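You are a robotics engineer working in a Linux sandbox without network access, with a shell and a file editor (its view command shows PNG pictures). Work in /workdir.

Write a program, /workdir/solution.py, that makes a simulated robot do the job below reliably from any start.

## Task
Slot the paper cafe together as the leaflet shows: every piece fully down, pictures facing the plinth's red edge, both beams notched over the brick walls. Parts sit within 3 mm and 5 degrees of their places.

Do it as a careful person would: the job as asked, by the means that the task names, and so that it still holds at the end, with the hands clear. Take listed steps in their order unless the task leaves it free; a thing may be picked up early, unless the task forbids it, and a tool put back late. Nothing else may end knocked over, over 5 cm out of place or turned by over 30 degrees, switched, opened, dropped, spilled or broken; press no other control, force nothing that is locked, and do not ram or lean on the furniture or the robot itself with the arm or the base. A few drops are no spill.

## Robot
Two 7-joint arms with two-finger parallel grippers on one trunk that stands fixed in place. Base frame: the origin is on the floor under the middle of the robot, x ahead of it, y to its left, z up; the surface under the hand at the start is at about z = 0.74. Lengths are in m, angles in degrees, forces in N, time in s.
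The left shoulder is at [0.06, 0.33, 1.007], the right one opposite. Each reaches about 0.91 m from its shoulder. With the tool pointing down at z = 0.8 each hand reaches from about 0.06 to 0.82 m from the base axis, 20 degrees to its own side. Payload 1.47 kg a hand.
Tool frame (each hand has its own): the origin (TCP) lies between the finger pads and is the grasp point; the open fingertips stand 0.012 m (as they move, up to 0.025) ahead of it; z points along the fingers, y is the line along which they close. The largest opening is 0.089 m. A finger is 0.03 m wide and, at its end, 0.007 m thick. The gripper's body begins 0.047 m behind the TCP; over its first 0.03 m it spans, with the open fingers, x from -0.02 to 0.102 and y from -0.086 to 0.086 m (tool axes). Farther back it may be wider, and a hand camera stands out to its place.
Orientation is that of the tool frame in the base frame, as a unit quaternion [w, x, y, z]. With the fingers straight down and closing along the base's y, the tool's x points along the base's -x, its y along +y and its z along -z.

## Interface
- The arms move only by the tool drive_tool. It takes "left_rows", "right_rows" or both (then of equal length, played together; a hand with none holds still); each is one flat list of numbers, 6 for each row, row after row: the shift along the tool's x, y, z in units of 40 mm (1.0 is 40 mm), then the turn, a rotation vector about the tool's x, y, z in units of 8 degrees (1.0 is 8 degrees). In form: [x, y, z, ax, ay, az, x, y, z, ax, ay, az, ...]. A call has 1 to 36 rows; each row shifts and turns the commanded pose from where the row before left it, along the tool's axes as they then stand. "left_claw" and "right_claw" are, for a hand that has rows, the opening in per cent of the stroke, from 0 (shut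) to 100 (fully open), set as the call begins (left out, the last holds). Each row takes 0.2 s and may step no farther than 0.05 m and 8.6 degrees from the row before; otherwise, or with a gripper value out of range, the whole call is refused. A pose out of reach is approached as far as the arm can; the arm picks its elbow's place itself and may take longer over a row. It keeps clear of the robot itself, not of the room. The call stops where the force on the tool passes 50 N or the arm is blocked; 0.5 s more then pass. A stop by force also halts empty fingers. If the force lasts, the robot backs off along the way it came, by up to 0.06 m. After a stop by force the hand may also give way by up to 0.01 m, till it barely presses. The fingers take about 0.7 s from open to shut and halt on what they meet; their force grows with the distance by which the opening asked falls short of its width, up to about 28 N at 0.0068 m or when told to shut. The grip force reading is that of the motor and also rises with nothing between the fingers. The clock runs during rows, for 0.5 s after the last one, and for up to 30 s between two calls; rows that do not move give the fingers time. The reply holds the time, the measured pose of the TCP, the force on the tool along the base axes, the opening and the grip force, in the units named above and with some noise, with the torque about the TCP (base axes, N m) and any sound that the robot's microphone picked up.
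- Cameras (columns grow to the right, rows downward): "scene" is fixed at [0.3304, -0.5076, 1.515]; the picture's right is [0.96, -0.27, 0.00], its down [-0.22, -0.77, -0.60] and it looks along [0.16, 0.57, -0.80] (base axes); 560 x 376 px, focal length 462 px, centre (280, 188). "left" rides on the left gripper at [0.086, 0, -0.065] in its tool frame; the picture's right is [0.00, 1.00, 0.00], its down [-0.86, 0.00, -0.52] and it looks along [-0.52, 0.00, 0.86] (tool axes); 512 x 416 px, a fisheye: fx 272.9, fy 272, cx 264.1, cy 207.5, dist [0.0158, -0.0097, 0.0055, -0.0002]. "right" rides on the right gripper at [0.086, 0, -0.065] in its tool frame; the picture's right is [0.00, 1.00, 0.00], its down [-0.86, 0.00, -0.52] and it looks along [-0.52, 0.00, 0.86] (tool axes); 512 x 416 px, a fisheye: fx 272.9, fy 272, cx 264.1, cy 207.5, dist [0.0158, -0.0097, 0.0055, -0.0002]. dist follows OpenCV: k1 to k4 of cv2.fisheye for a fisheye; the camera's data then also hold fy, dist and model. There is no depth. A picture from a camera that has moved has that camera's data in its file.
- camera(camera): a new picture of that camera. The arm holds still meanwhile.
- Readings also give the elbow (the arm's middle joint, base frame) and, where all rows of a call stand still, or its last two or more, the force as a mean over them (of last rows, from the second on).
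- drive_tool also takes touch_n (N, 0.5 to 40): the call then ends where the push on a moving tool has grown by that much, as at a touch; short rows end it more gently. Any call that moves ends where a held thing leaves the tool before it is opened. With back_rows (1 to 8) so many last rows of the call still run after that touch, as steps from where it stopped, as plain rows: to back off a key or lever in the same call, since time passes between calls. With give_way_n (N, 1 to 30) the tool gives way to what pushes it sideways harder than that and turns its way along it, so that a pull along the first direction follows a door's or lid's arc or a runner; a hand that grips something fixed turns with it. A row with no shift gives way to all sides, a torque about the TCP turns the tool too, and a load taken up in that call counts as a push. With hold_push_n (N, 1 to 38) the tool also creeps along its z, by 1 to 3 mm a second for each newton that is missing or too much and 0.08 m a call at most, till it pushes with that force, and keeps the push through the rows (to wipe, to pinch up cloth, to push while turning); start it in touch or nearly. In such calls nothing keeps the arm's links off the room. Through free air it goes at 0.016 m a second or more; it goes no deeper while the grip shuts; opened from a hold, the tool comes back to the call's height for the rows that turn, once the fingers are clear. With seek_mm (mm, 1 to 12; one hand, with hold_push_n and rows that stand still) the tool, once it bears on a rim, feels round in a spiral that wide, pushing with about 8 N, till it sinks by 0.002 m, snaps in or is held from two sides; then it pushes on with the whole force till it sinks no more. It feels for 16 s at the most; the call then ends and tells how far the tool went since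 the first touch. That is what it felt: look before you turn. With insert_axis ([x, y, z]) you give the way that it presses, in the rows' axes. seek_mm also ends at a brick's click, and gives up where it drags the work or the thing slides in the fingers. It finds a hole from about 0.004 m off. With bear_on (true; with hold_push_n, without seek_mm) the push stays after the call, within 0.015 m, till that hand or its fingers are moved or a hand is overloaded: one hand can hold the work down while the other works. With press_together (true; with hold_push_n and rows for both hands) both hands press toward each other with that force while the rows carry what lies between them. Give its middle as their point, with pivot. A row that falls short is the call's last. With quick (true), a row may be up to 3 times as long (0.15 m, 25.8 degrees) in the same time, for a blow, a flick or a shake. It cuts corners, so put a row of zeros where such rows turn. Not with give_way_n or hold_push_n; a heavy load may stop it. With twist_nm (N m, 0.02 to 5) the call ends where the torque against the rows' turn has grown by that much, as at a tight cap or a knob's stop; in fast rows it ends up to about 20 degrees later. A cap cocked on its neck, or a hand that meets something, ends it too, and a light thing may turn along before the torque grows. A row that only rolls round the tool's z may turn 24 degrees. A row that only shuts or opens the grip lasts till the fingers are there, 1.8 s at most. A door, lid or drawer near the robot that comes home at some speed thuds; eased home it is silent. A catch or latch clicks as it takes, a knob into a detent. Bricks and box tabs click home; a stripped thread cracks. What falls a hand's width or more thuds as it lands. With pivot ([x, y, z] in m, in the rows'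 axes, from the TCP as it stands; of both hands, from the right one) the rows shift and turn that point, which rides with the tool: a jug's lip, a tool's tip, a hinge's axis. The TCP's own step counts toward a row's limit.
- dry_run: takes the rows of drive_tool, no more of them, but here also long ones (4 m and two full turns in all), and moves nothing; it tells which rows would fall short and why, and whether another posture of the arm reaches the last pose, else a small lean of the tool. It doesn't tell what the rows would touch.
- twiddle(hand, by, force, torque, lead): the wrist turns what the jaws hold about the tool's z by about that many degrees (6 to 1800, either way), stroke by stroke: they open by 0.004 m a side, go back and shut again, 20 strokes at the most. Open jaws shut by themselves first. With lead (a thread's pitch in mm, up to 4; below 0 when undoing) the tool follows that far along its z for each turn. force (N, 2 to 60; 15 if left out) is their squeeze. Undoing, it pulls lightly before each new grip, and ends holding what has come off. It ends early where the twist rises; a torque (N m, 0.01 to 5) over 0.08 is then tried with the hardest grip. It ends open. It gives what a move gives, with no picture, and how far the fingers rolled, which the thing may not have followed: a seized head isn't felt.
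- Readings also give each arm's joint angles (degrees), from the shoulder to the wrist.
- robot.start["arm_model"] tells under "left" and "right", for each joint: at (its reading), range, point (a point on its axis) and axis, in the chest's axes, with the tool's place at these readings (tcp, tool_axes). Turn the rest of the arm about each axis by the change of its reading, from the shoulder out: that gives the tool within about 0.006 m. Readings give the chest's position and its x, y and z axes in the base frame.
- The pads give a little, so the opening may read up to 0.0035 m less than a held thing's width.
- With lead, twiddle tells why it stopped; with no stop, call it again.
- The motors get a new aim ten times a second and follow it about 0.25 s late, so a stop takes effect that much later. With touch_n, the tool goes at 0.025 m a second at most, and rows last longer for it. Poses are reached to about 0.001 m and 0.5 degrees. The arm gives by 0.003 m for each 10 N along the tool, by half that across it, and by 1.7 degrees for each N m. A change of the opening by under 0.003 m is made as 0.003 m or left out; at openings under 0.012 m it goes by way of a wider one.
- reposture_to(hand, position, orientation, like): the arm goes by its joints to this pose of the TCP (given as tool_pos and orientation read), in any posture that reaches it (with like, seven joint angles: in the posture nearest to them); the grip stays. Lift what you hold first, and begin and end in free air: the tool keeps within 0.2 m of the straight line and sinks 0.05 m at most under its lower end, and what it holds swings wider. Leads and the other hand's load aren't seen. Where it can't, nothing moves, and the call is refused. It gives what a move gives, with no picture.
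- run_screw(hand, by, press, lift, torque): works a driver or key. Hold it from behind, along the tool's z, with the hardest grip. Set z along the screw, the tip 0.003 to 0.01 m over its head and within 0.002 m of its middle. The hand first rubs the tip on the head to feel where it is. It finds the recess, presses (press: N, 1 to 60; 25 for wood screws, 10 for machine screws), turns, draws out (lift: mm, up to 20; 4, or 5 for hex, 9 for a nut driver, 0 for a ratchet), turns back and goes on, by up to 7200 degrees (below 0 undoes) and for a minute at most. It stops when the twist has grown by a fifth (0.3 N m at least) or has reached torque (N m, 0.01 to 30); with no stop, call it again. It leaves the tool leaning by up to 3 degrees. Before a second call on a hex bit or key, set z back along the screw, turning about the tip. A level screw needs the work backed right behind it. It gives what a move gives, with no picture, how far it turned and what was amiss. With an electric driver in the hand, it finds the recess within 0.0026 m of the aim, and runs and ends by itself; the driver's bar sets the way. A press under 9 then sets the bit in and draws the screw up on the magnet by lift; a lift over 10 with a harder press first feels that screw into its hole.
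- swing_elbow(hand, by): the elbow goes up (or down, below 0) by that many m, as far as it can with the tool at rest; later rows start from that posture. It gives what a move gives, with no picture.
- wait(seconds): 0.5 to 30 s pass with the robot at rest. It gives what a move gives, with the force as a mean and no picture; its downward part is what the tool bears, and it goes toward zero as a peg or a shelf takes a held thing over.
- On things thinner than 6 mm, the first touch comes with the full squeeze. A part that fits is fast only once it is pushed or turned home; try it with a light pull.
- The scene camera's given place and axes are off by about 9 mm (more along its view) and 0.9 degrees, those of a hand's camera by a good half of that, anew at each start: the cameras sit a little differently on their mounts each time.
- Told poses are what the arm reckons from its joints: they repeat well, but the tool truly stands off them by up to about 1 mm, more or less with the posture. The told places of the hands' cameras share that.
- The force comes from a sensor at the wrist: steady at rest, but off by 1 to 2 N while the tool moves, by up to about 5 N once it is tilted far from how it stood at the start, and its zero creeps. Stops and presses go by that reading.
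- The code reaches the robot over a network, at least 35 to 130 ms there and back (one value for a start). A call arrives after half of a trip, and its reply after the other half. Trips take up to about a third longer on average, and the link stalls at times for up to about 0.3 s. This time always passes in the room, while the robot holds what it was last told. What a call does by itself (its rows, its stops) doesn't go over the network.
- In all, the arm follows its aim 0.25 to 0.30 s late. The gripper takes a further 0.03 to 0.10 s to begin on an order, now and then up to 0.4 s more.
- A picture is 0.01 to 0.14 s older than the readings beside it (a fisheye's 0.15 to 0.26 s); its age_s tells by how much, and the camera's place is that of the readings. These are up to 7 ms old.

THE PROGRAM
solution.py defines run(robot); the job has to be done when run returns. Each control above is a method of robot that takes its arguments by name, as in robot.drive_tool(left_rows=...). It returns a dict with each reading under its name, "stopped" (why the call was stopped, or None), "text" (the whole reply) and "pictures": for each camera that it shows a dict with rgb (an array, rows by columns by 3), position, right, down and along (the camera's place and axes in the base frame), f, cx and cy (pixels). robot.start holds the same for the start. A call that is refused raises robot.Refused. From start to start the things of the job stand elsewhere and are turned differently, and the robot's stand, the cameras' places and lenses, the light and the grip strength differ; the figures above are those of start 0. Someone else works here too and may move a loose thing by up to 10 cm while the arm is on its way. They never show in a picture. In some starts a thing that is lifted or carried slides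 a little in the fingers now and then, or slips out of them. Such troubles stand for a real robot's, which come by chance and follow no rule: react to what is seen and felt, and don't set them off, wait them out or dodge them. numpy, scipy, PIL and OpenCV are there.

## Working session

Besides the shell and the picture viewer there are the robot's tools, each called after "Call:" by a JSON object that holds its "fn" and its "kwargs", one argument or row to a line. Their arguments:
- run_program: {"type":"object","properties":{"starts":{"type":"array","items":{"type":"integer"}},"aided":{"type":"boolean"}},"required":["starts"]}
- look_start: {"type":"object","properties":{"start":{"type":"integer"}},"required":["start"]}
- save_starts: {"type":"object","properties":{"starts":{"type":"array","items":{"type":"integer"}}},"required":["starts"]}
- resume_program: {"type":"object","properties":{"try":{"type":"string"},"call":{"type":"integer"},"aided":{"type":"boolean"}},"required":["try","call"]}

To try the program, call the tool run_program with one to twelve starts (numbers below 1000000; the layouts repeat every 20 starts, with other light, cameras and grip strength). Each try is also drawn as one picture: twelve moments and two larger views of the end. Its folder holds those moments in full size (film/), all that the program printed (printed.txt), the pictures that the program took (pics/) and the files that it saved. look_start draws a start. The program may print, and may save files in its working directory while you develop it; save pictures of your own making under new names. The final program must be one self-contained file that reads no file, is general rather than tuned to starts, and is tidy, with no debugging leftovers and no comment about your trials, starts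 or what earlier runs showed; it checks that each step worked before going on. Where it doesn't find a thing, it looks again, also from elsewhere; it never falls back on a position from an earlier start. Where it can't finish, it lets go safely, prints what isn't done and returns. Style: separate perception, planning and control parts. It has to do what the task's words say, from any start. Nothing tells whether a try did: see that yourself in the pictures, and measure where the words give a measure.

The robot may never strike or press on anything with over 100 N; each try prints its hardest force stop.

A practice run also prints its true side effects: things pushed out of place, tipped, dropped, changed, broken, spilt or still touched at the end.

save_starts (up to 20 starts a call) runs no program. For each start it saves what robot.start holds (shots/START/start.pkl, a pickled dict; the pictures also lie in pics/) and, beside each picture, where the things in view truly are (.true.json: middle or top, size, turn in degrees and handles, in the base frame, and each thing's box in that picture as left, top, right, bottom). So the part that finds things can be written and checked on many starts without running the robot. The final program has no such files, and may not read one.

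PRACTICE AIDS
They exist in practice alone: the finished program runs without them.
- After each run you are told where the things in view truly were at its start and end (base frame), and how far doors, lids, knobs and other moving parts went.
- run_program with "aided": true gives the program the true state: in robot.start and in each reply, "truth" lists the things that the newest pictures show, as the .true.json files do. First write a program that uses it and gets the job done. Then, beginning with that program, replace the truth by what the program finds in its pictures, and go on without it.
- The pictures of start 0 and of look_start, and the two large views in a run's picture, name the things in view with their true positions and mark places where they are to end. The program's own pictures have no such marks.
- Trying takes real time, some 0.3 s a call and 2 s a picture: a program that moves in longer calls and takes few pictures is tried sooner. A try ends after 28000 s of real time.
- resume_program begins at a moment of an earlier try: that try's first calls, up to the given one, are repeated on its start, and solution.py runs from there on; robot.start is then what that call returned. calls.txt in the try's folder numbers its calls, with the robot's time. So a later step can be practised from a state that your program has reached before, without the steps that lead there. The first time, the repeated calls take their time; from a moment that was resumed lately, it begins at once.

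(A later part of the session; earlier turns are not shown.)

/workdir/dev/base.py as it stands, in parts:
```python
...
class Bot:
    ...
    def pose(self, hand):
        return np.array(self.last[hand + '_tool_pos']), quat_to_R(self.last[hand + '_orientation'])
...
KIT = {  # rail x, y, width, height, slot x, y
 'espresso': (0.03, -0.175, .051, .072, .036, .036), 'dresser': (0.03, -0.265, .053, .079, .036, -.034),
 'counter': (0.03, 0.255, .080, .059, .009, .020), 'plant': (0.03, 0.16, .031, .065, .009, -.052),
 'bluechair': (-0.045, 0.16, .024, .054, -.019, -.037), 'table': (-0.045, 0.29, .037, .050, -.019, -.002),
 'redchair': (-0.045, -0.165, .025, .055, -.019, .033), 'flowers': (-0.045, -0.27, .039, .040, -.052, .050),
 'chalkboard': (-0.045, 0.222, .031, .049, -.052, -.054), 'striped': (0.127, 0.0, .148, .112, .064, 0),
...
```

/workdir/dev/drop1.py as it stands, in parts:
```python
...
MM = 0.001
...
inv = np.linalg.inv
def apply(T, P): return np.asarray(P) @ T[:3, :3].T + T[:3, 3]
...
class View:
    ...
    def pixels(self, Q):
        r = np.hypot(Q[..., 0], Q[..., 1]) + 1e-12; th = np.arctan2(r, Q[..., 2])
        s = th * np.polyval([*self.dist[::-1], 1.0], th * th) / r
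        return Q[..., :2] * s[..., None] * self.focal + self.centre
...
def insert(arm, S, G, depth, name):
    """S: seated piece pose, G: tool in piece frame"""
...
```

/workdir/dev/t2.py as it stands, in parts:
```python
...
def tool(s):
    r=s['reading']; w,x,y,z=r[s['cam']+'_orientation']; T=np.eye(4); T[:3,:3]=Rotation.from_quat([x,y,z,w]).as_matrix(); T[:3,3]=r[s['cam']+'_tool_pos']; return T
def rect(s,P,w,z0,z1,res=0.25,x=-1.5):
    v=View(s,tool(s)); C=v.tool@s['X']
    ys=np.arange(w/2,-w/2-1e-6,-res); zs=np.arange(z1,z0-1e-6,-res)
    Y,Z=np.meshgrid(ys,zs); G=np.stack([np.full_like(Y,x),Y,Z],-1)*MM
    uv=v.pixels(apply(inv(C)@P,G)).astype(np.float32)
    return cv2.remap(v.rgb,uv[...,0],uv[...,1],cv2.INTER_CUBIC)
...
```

View /workdir/view/show.png

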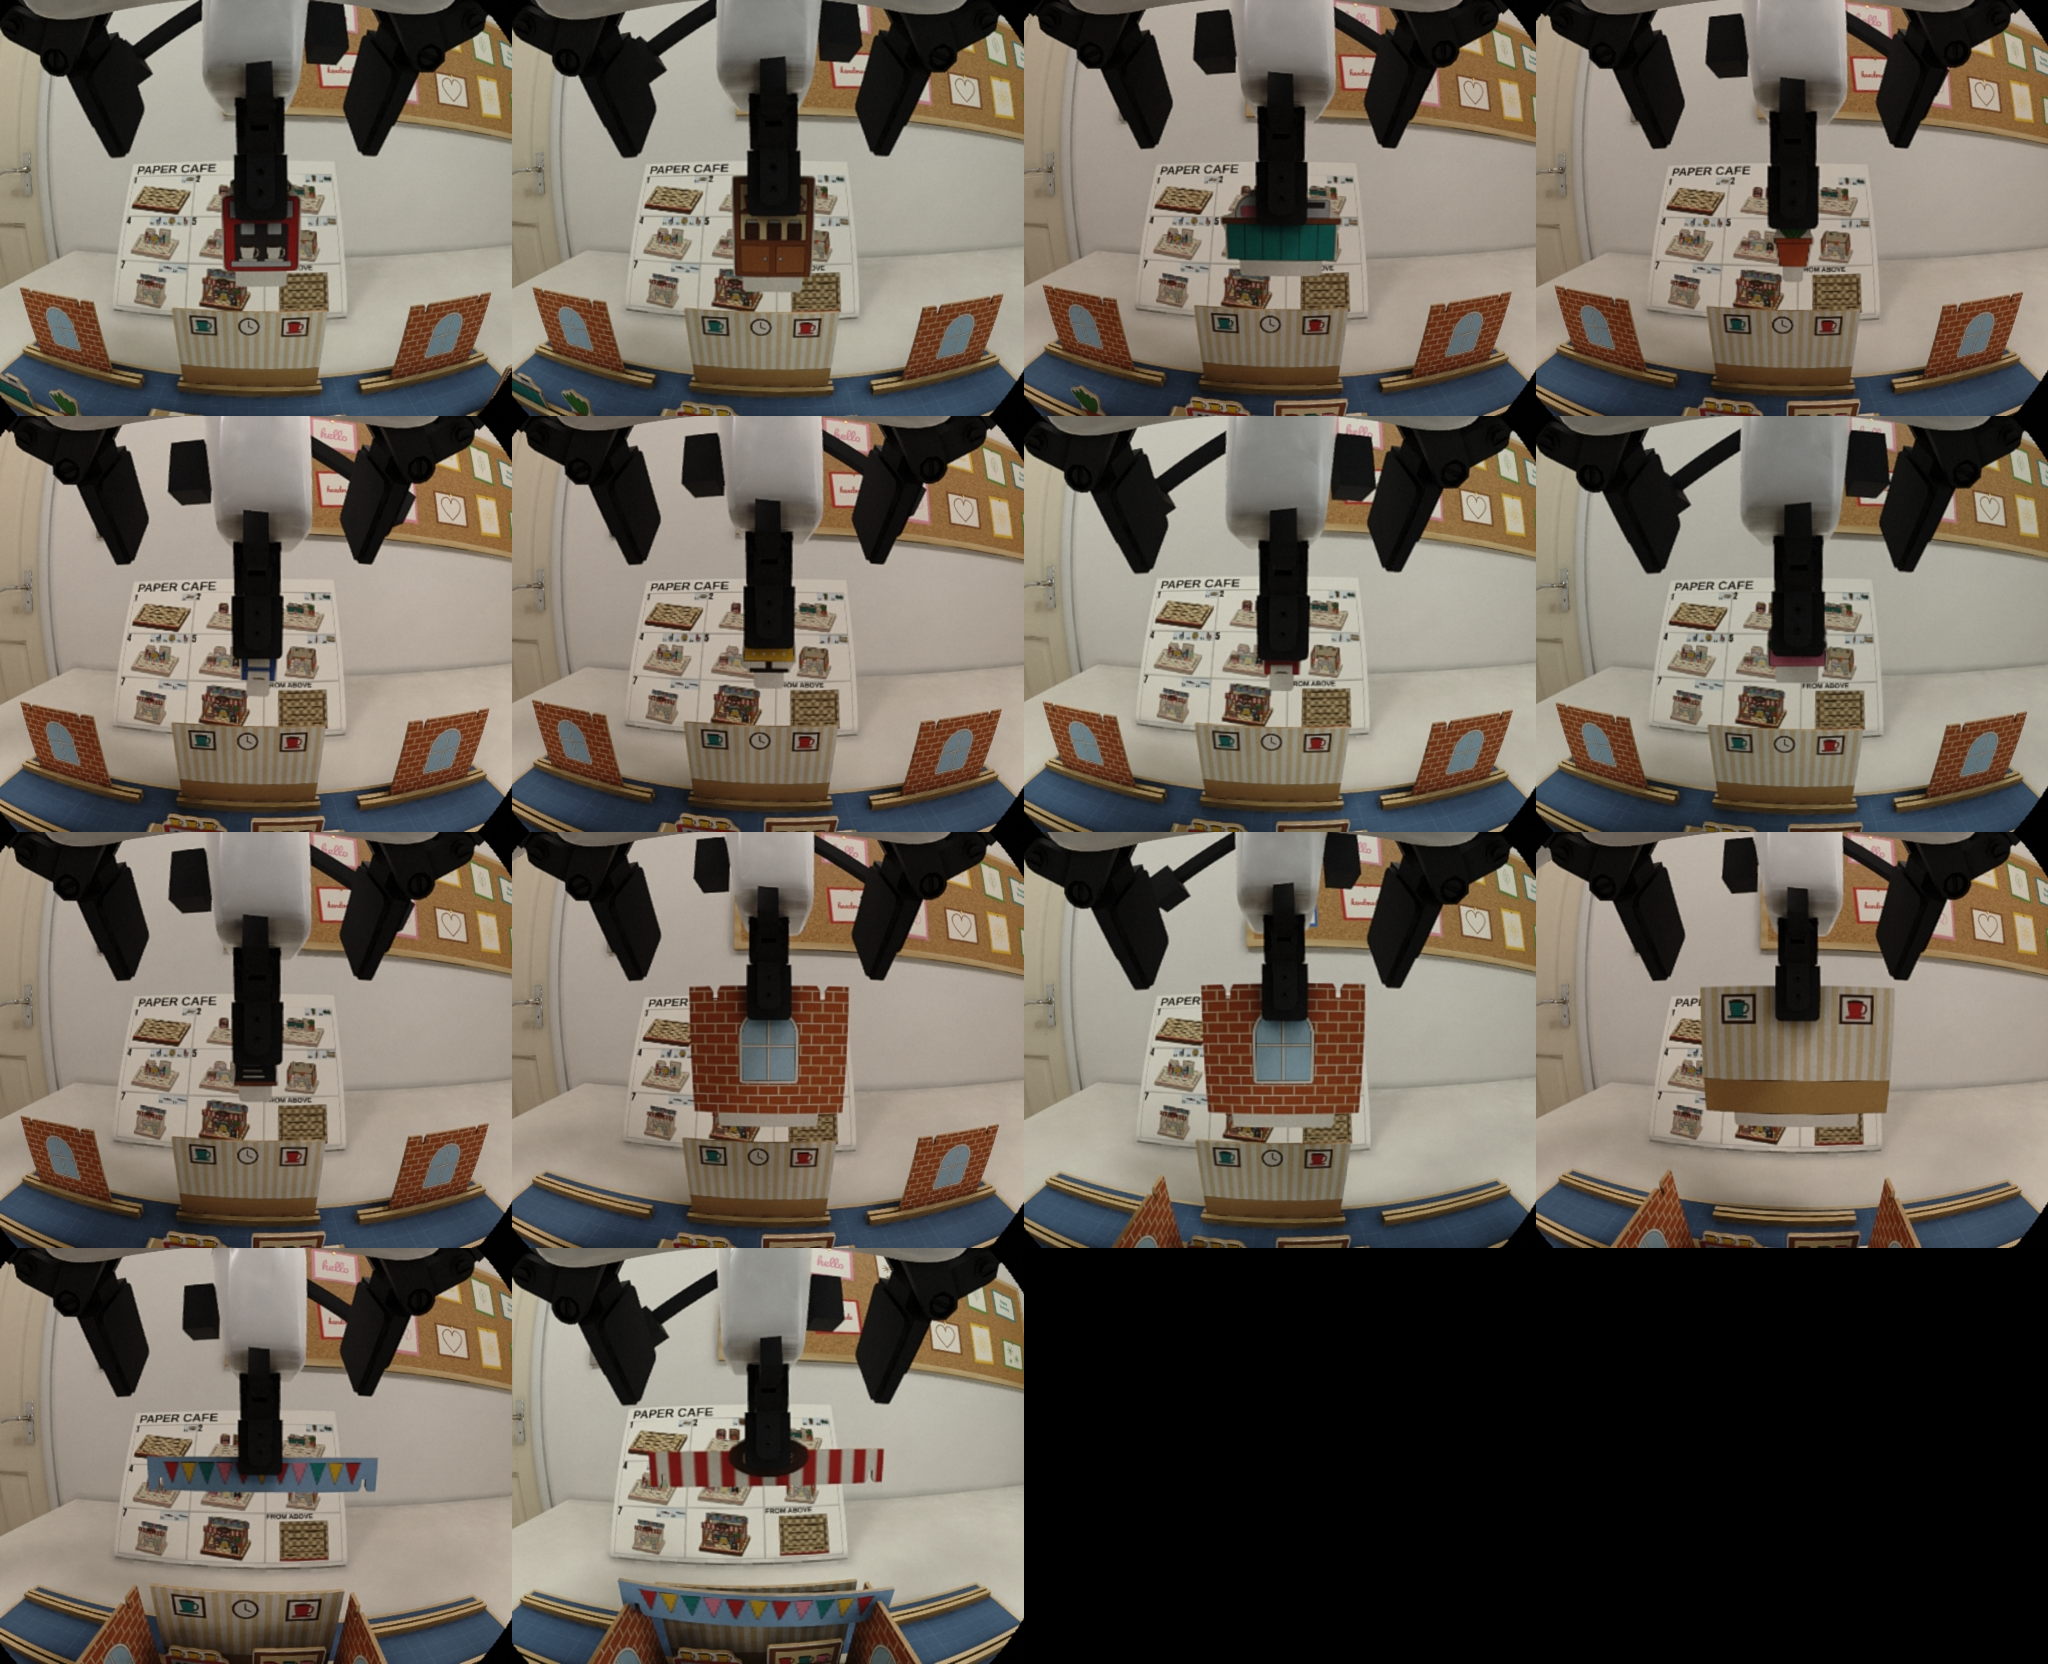

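View /workdir/view/drop9.png

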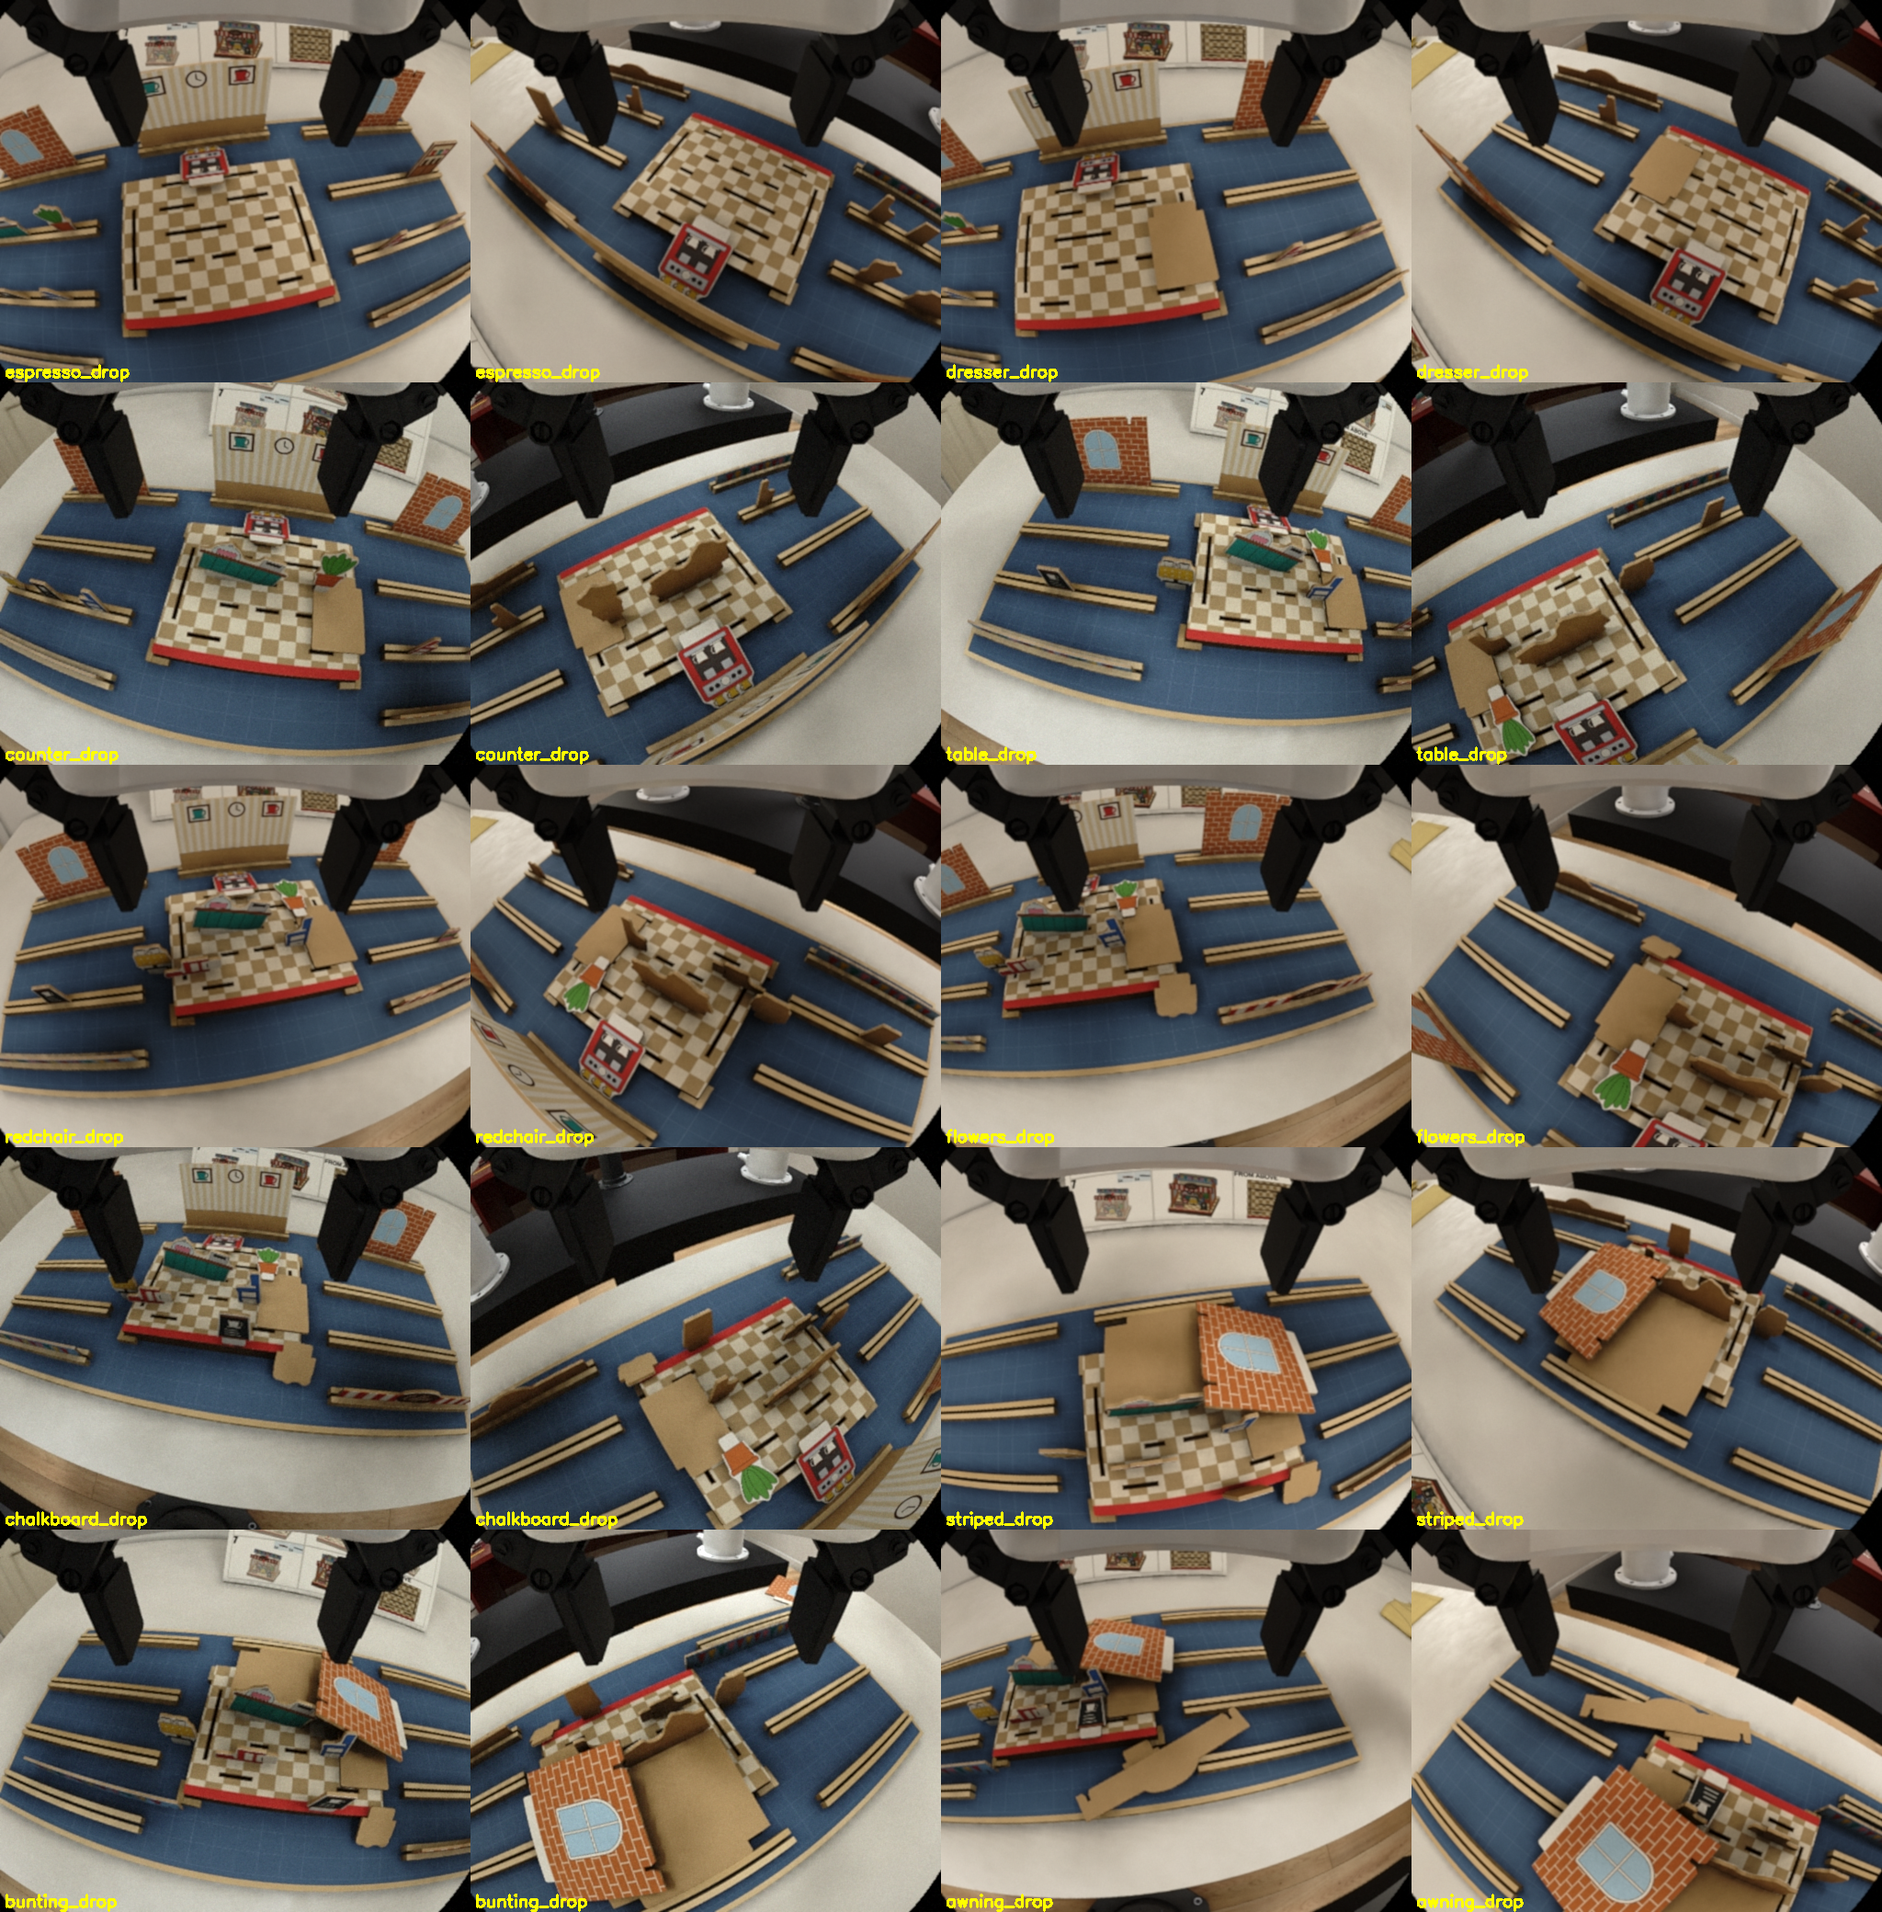

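```bash
cd /workdir; cat > dev/a1.py <<'E'
import sys; sys.path.insert(0,'dev')
from t2 import *
from base import KIT as K2
res=0.2
tiles=[]
for n in 'espresso dresser counter plant bluechair redchair table flowers chalkboard'.split():
    rx,ry,w,h,_,_=K2[n]
    row=[]
    for s in [s for s in S if s['tag']==n+'_rail'][:1]+[s for s in S if s['tag']==n+'_show'][:1]:
        P=s['piece'] if 'piece' in s else s['plinth']@pose((rx,ry,-0.016))
        W=np.ceil(w*1000/10)*10+10
        im=rect(s,P,W,-5,85,res).astype(np.float32)
        im=np.clip(im*230/np.percentile(im,98),0,255).astype(np.uint8).copy()
        for z in range(0,85,10):
            y=int((85-z)/res); cv2.line(im,(0,y),(12,y),(255,255,0),1); cv2.putText(im,str(z),(13,y+4),0,0.35,(255,255,0))
        for y in range(-40,41,10):
            x=int((W/2-y)/res); cv2.line(im,(x,0),(x,10),(255,255,0),1)
        row.append(im)
    tiles.append(np.vstack(row))
im=np.hstack(tiles); print(im.shape)
cv2.imwrite('view/a1.png',im[:,:1550,::-1]); cv2.imwrite('view/a2.png',im[:,1550:,::-1])
E
python3 dev/a1.py
```

```text
(902, 2559, 3)
```

View /workdir/view/a1.png

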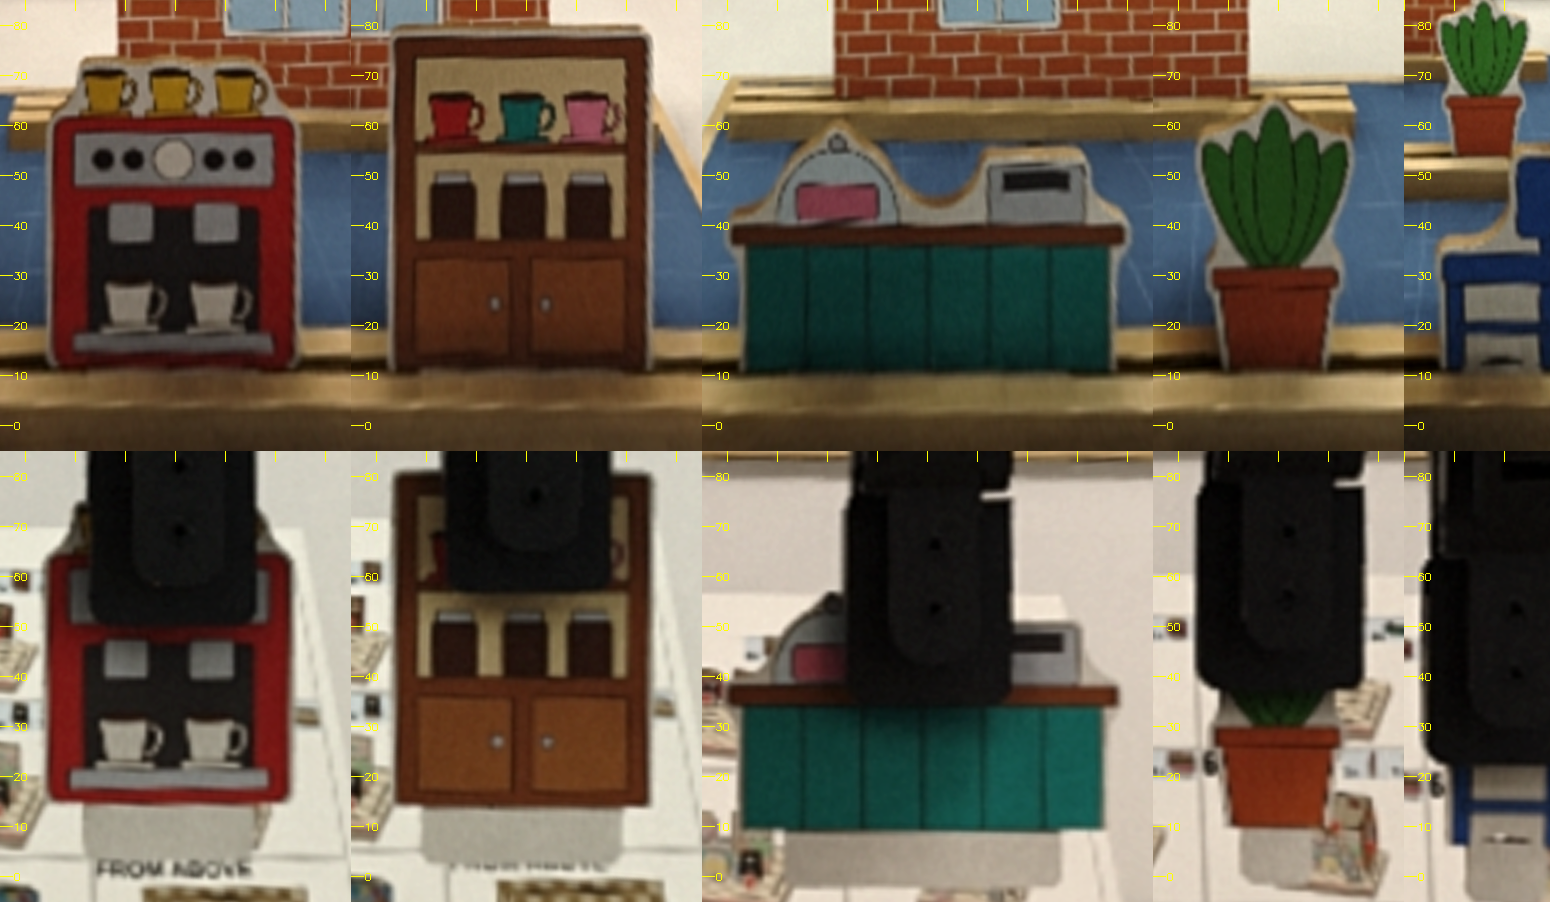

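View /workdir/view/a2.png

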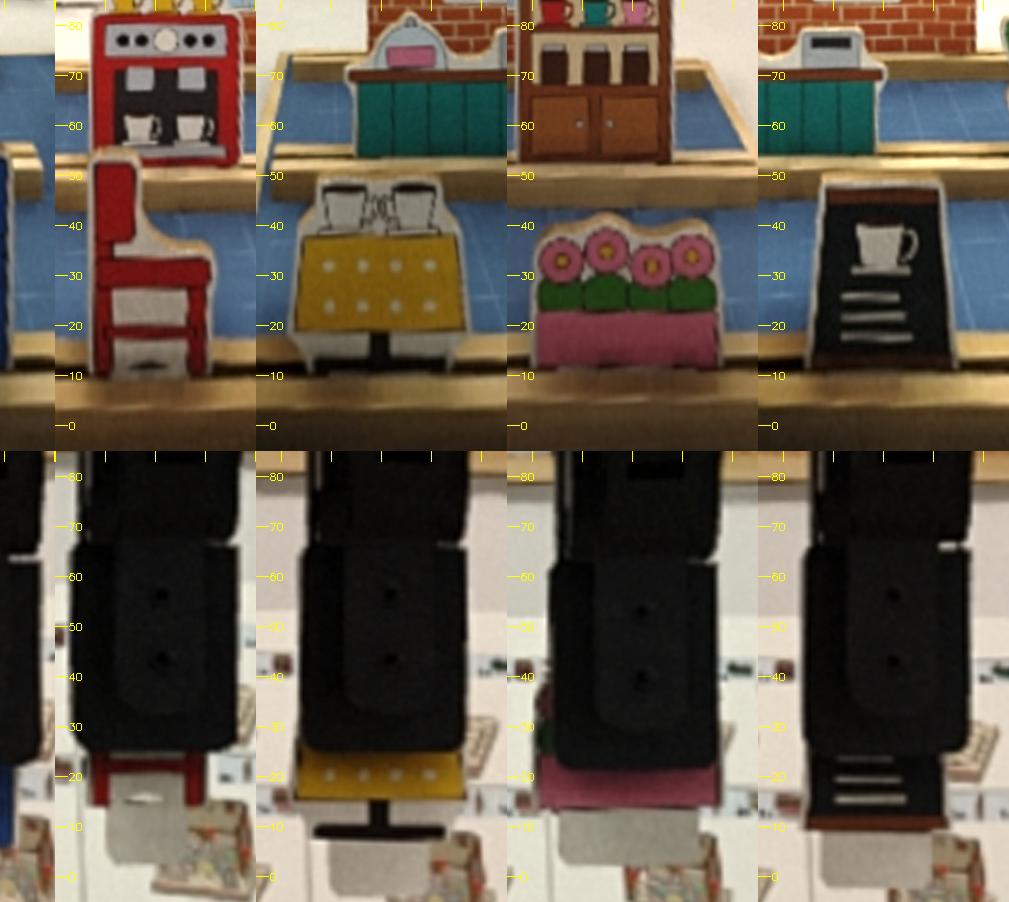

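```bash
cd /workdir; cat > dev/a2.py <<'E'
import sys; sys.path.insert(0,'dev')
from t2 import *
from base import KIT as K2
res=0.2
def tile(s,P,W,z0,z1):
    im=rect(s,P,W,z0,z1,res).astype(np.float32)
    im=np.clip(im*230/np.percentile(im,98),0,255).astype(np.uint8).copy()
    for z in range(0,z1,10):
        y=int((z1-z)/res); cv2.line(im,(0,y),(12,y),(255,255,0),1); cv2.putText(im,str(z),(13,y+4),0,0.35,(255,255,0))
    for y in range(-90,91,10):
        x=int((W/2-y)/res); cv2.line(im,(x,0),(x,10),(255,255,0),1)
    return im[:int((z1-z0)/res),:int(W/res)]
def rail(n,i=0):
    s=[s for s in S if s['tag']==n+'_rail'][i]; rx,ry=K2[n][:2]; return s,s['plinth']@pose((rx,ry,-0.016))
def show(n):
    s=[s for s in S if s['tag']==n+'_show'][0]; return s,s['piece']
a=np.hstack([tile(*rail('brickR'),140,0,120),tile(*rail('striped'),160,0,120),tile(*rail('bluechair'),100,0,120)])
b=np.hstack([tile(*rail('bunting'),200,0,45),tile(*rail('awning'),200,0,45)])
c=np.hstack([tile(*show('bunting'),200,-5,45),tile(*show('awning'),200,-5,45)])
cv2.imwrite('view/a1.png',np.vstack([a,b,c])[...,::-1])
# top view of board from the last pictures
D=pickle.load(open('runs/012_start9/shots.pkl','rb'))
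rows=[]
for tag,i in (('bunting_drop',0),('awning_drop',0),('striped_drop',2)):
    s=[s for s in D if s['tag']==tag][i]
    v=View(s,tool(s)); C=v.tool@s['X']
    X,Y=np.meshgrid(np.arange(170,-170,-.5),np.arange(350,-350,-.5),indexing='ij')
    uv=v.pixels(apply(inv(C)@s['plinth'],np.stack([X,Y,0*X-5],-1)*MM)).astype(np.float32)
    im=cv2.remap(v.rgb,uv[...,0],uv[...,1],cv2.INTER_CUBIC)
    for y in range(-350,351,50): cv2.line(im,(int((350-y)*2),0),(int((350-y)*2),680),(255,255,0),1)
    rows.append(im)
cv2.imwrite('view/a2.png',np.vstack(rows)[...,::-1])
E
python3 dev/a2.py
```

```text
(no output)
```

View /workdir/view/a1.png

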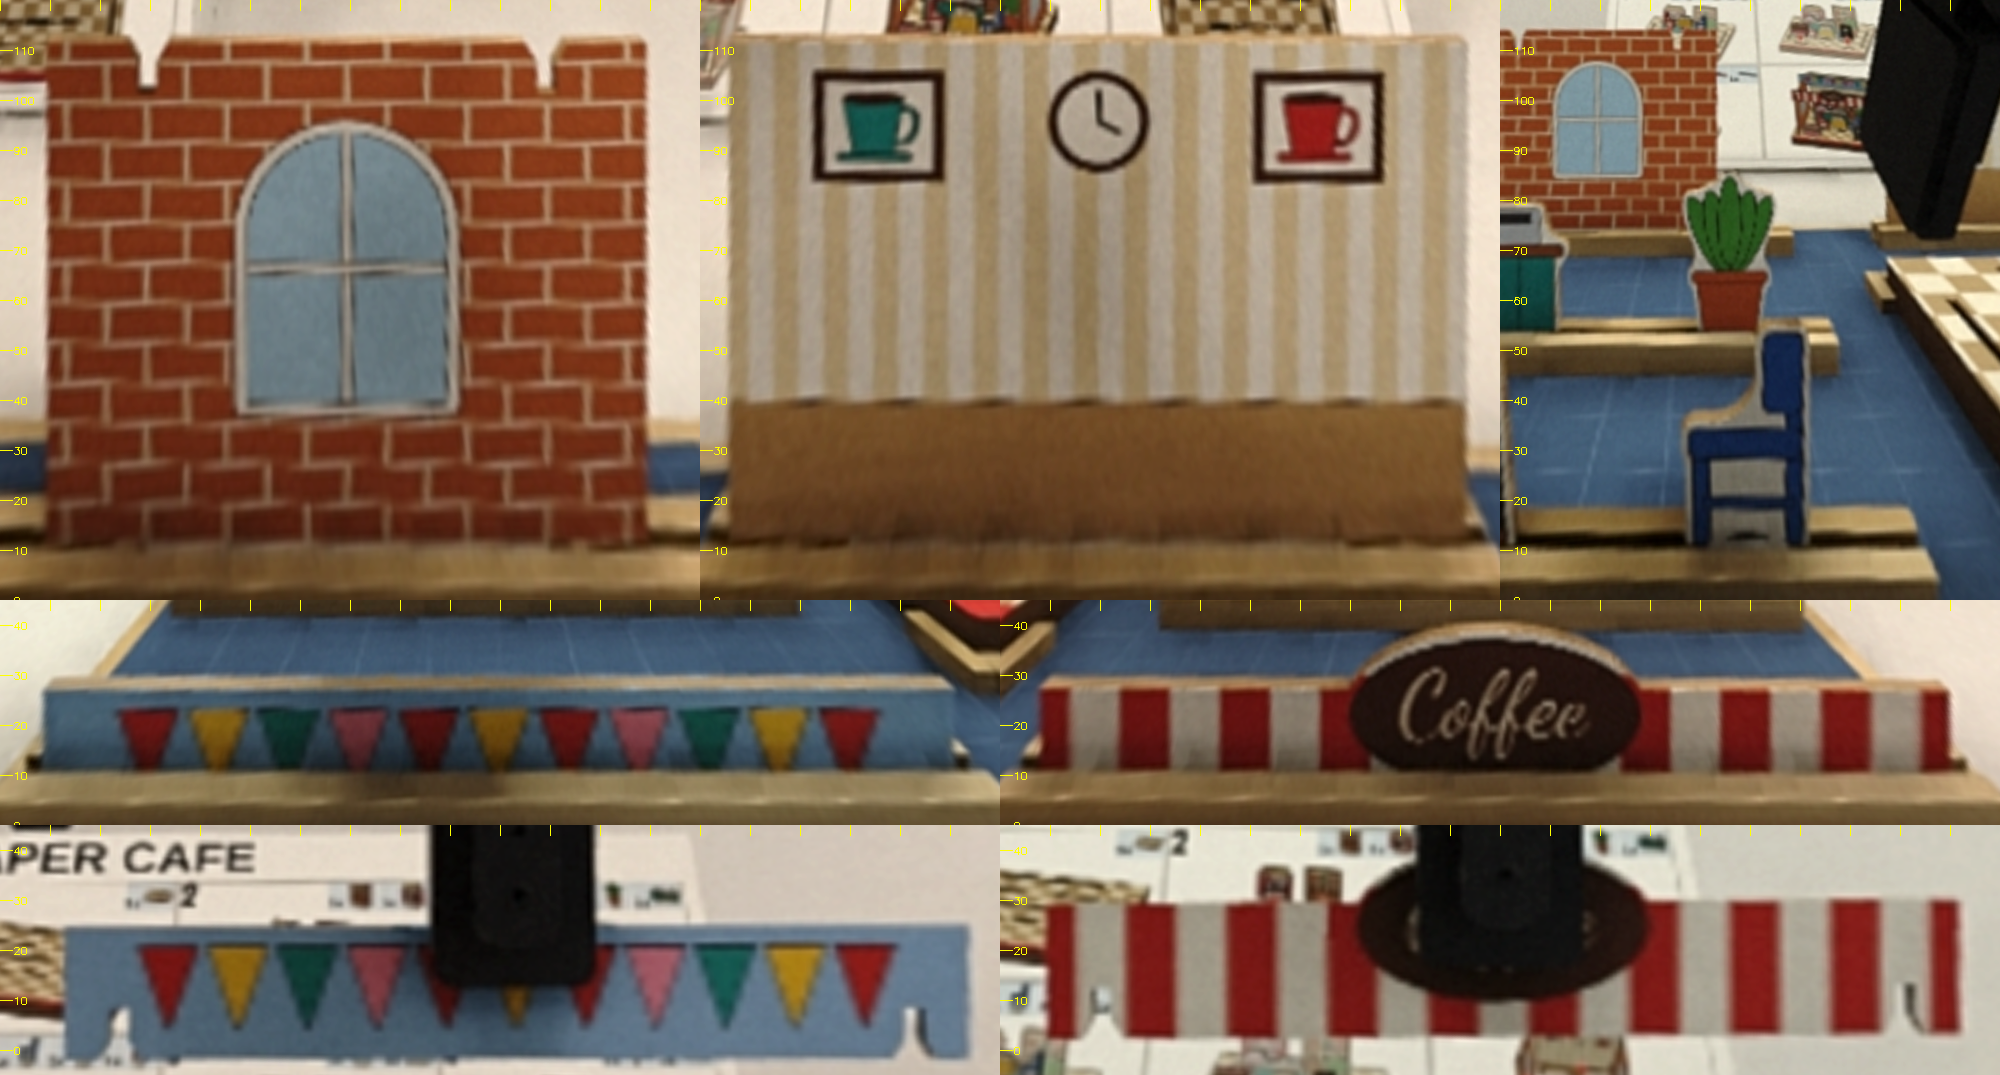

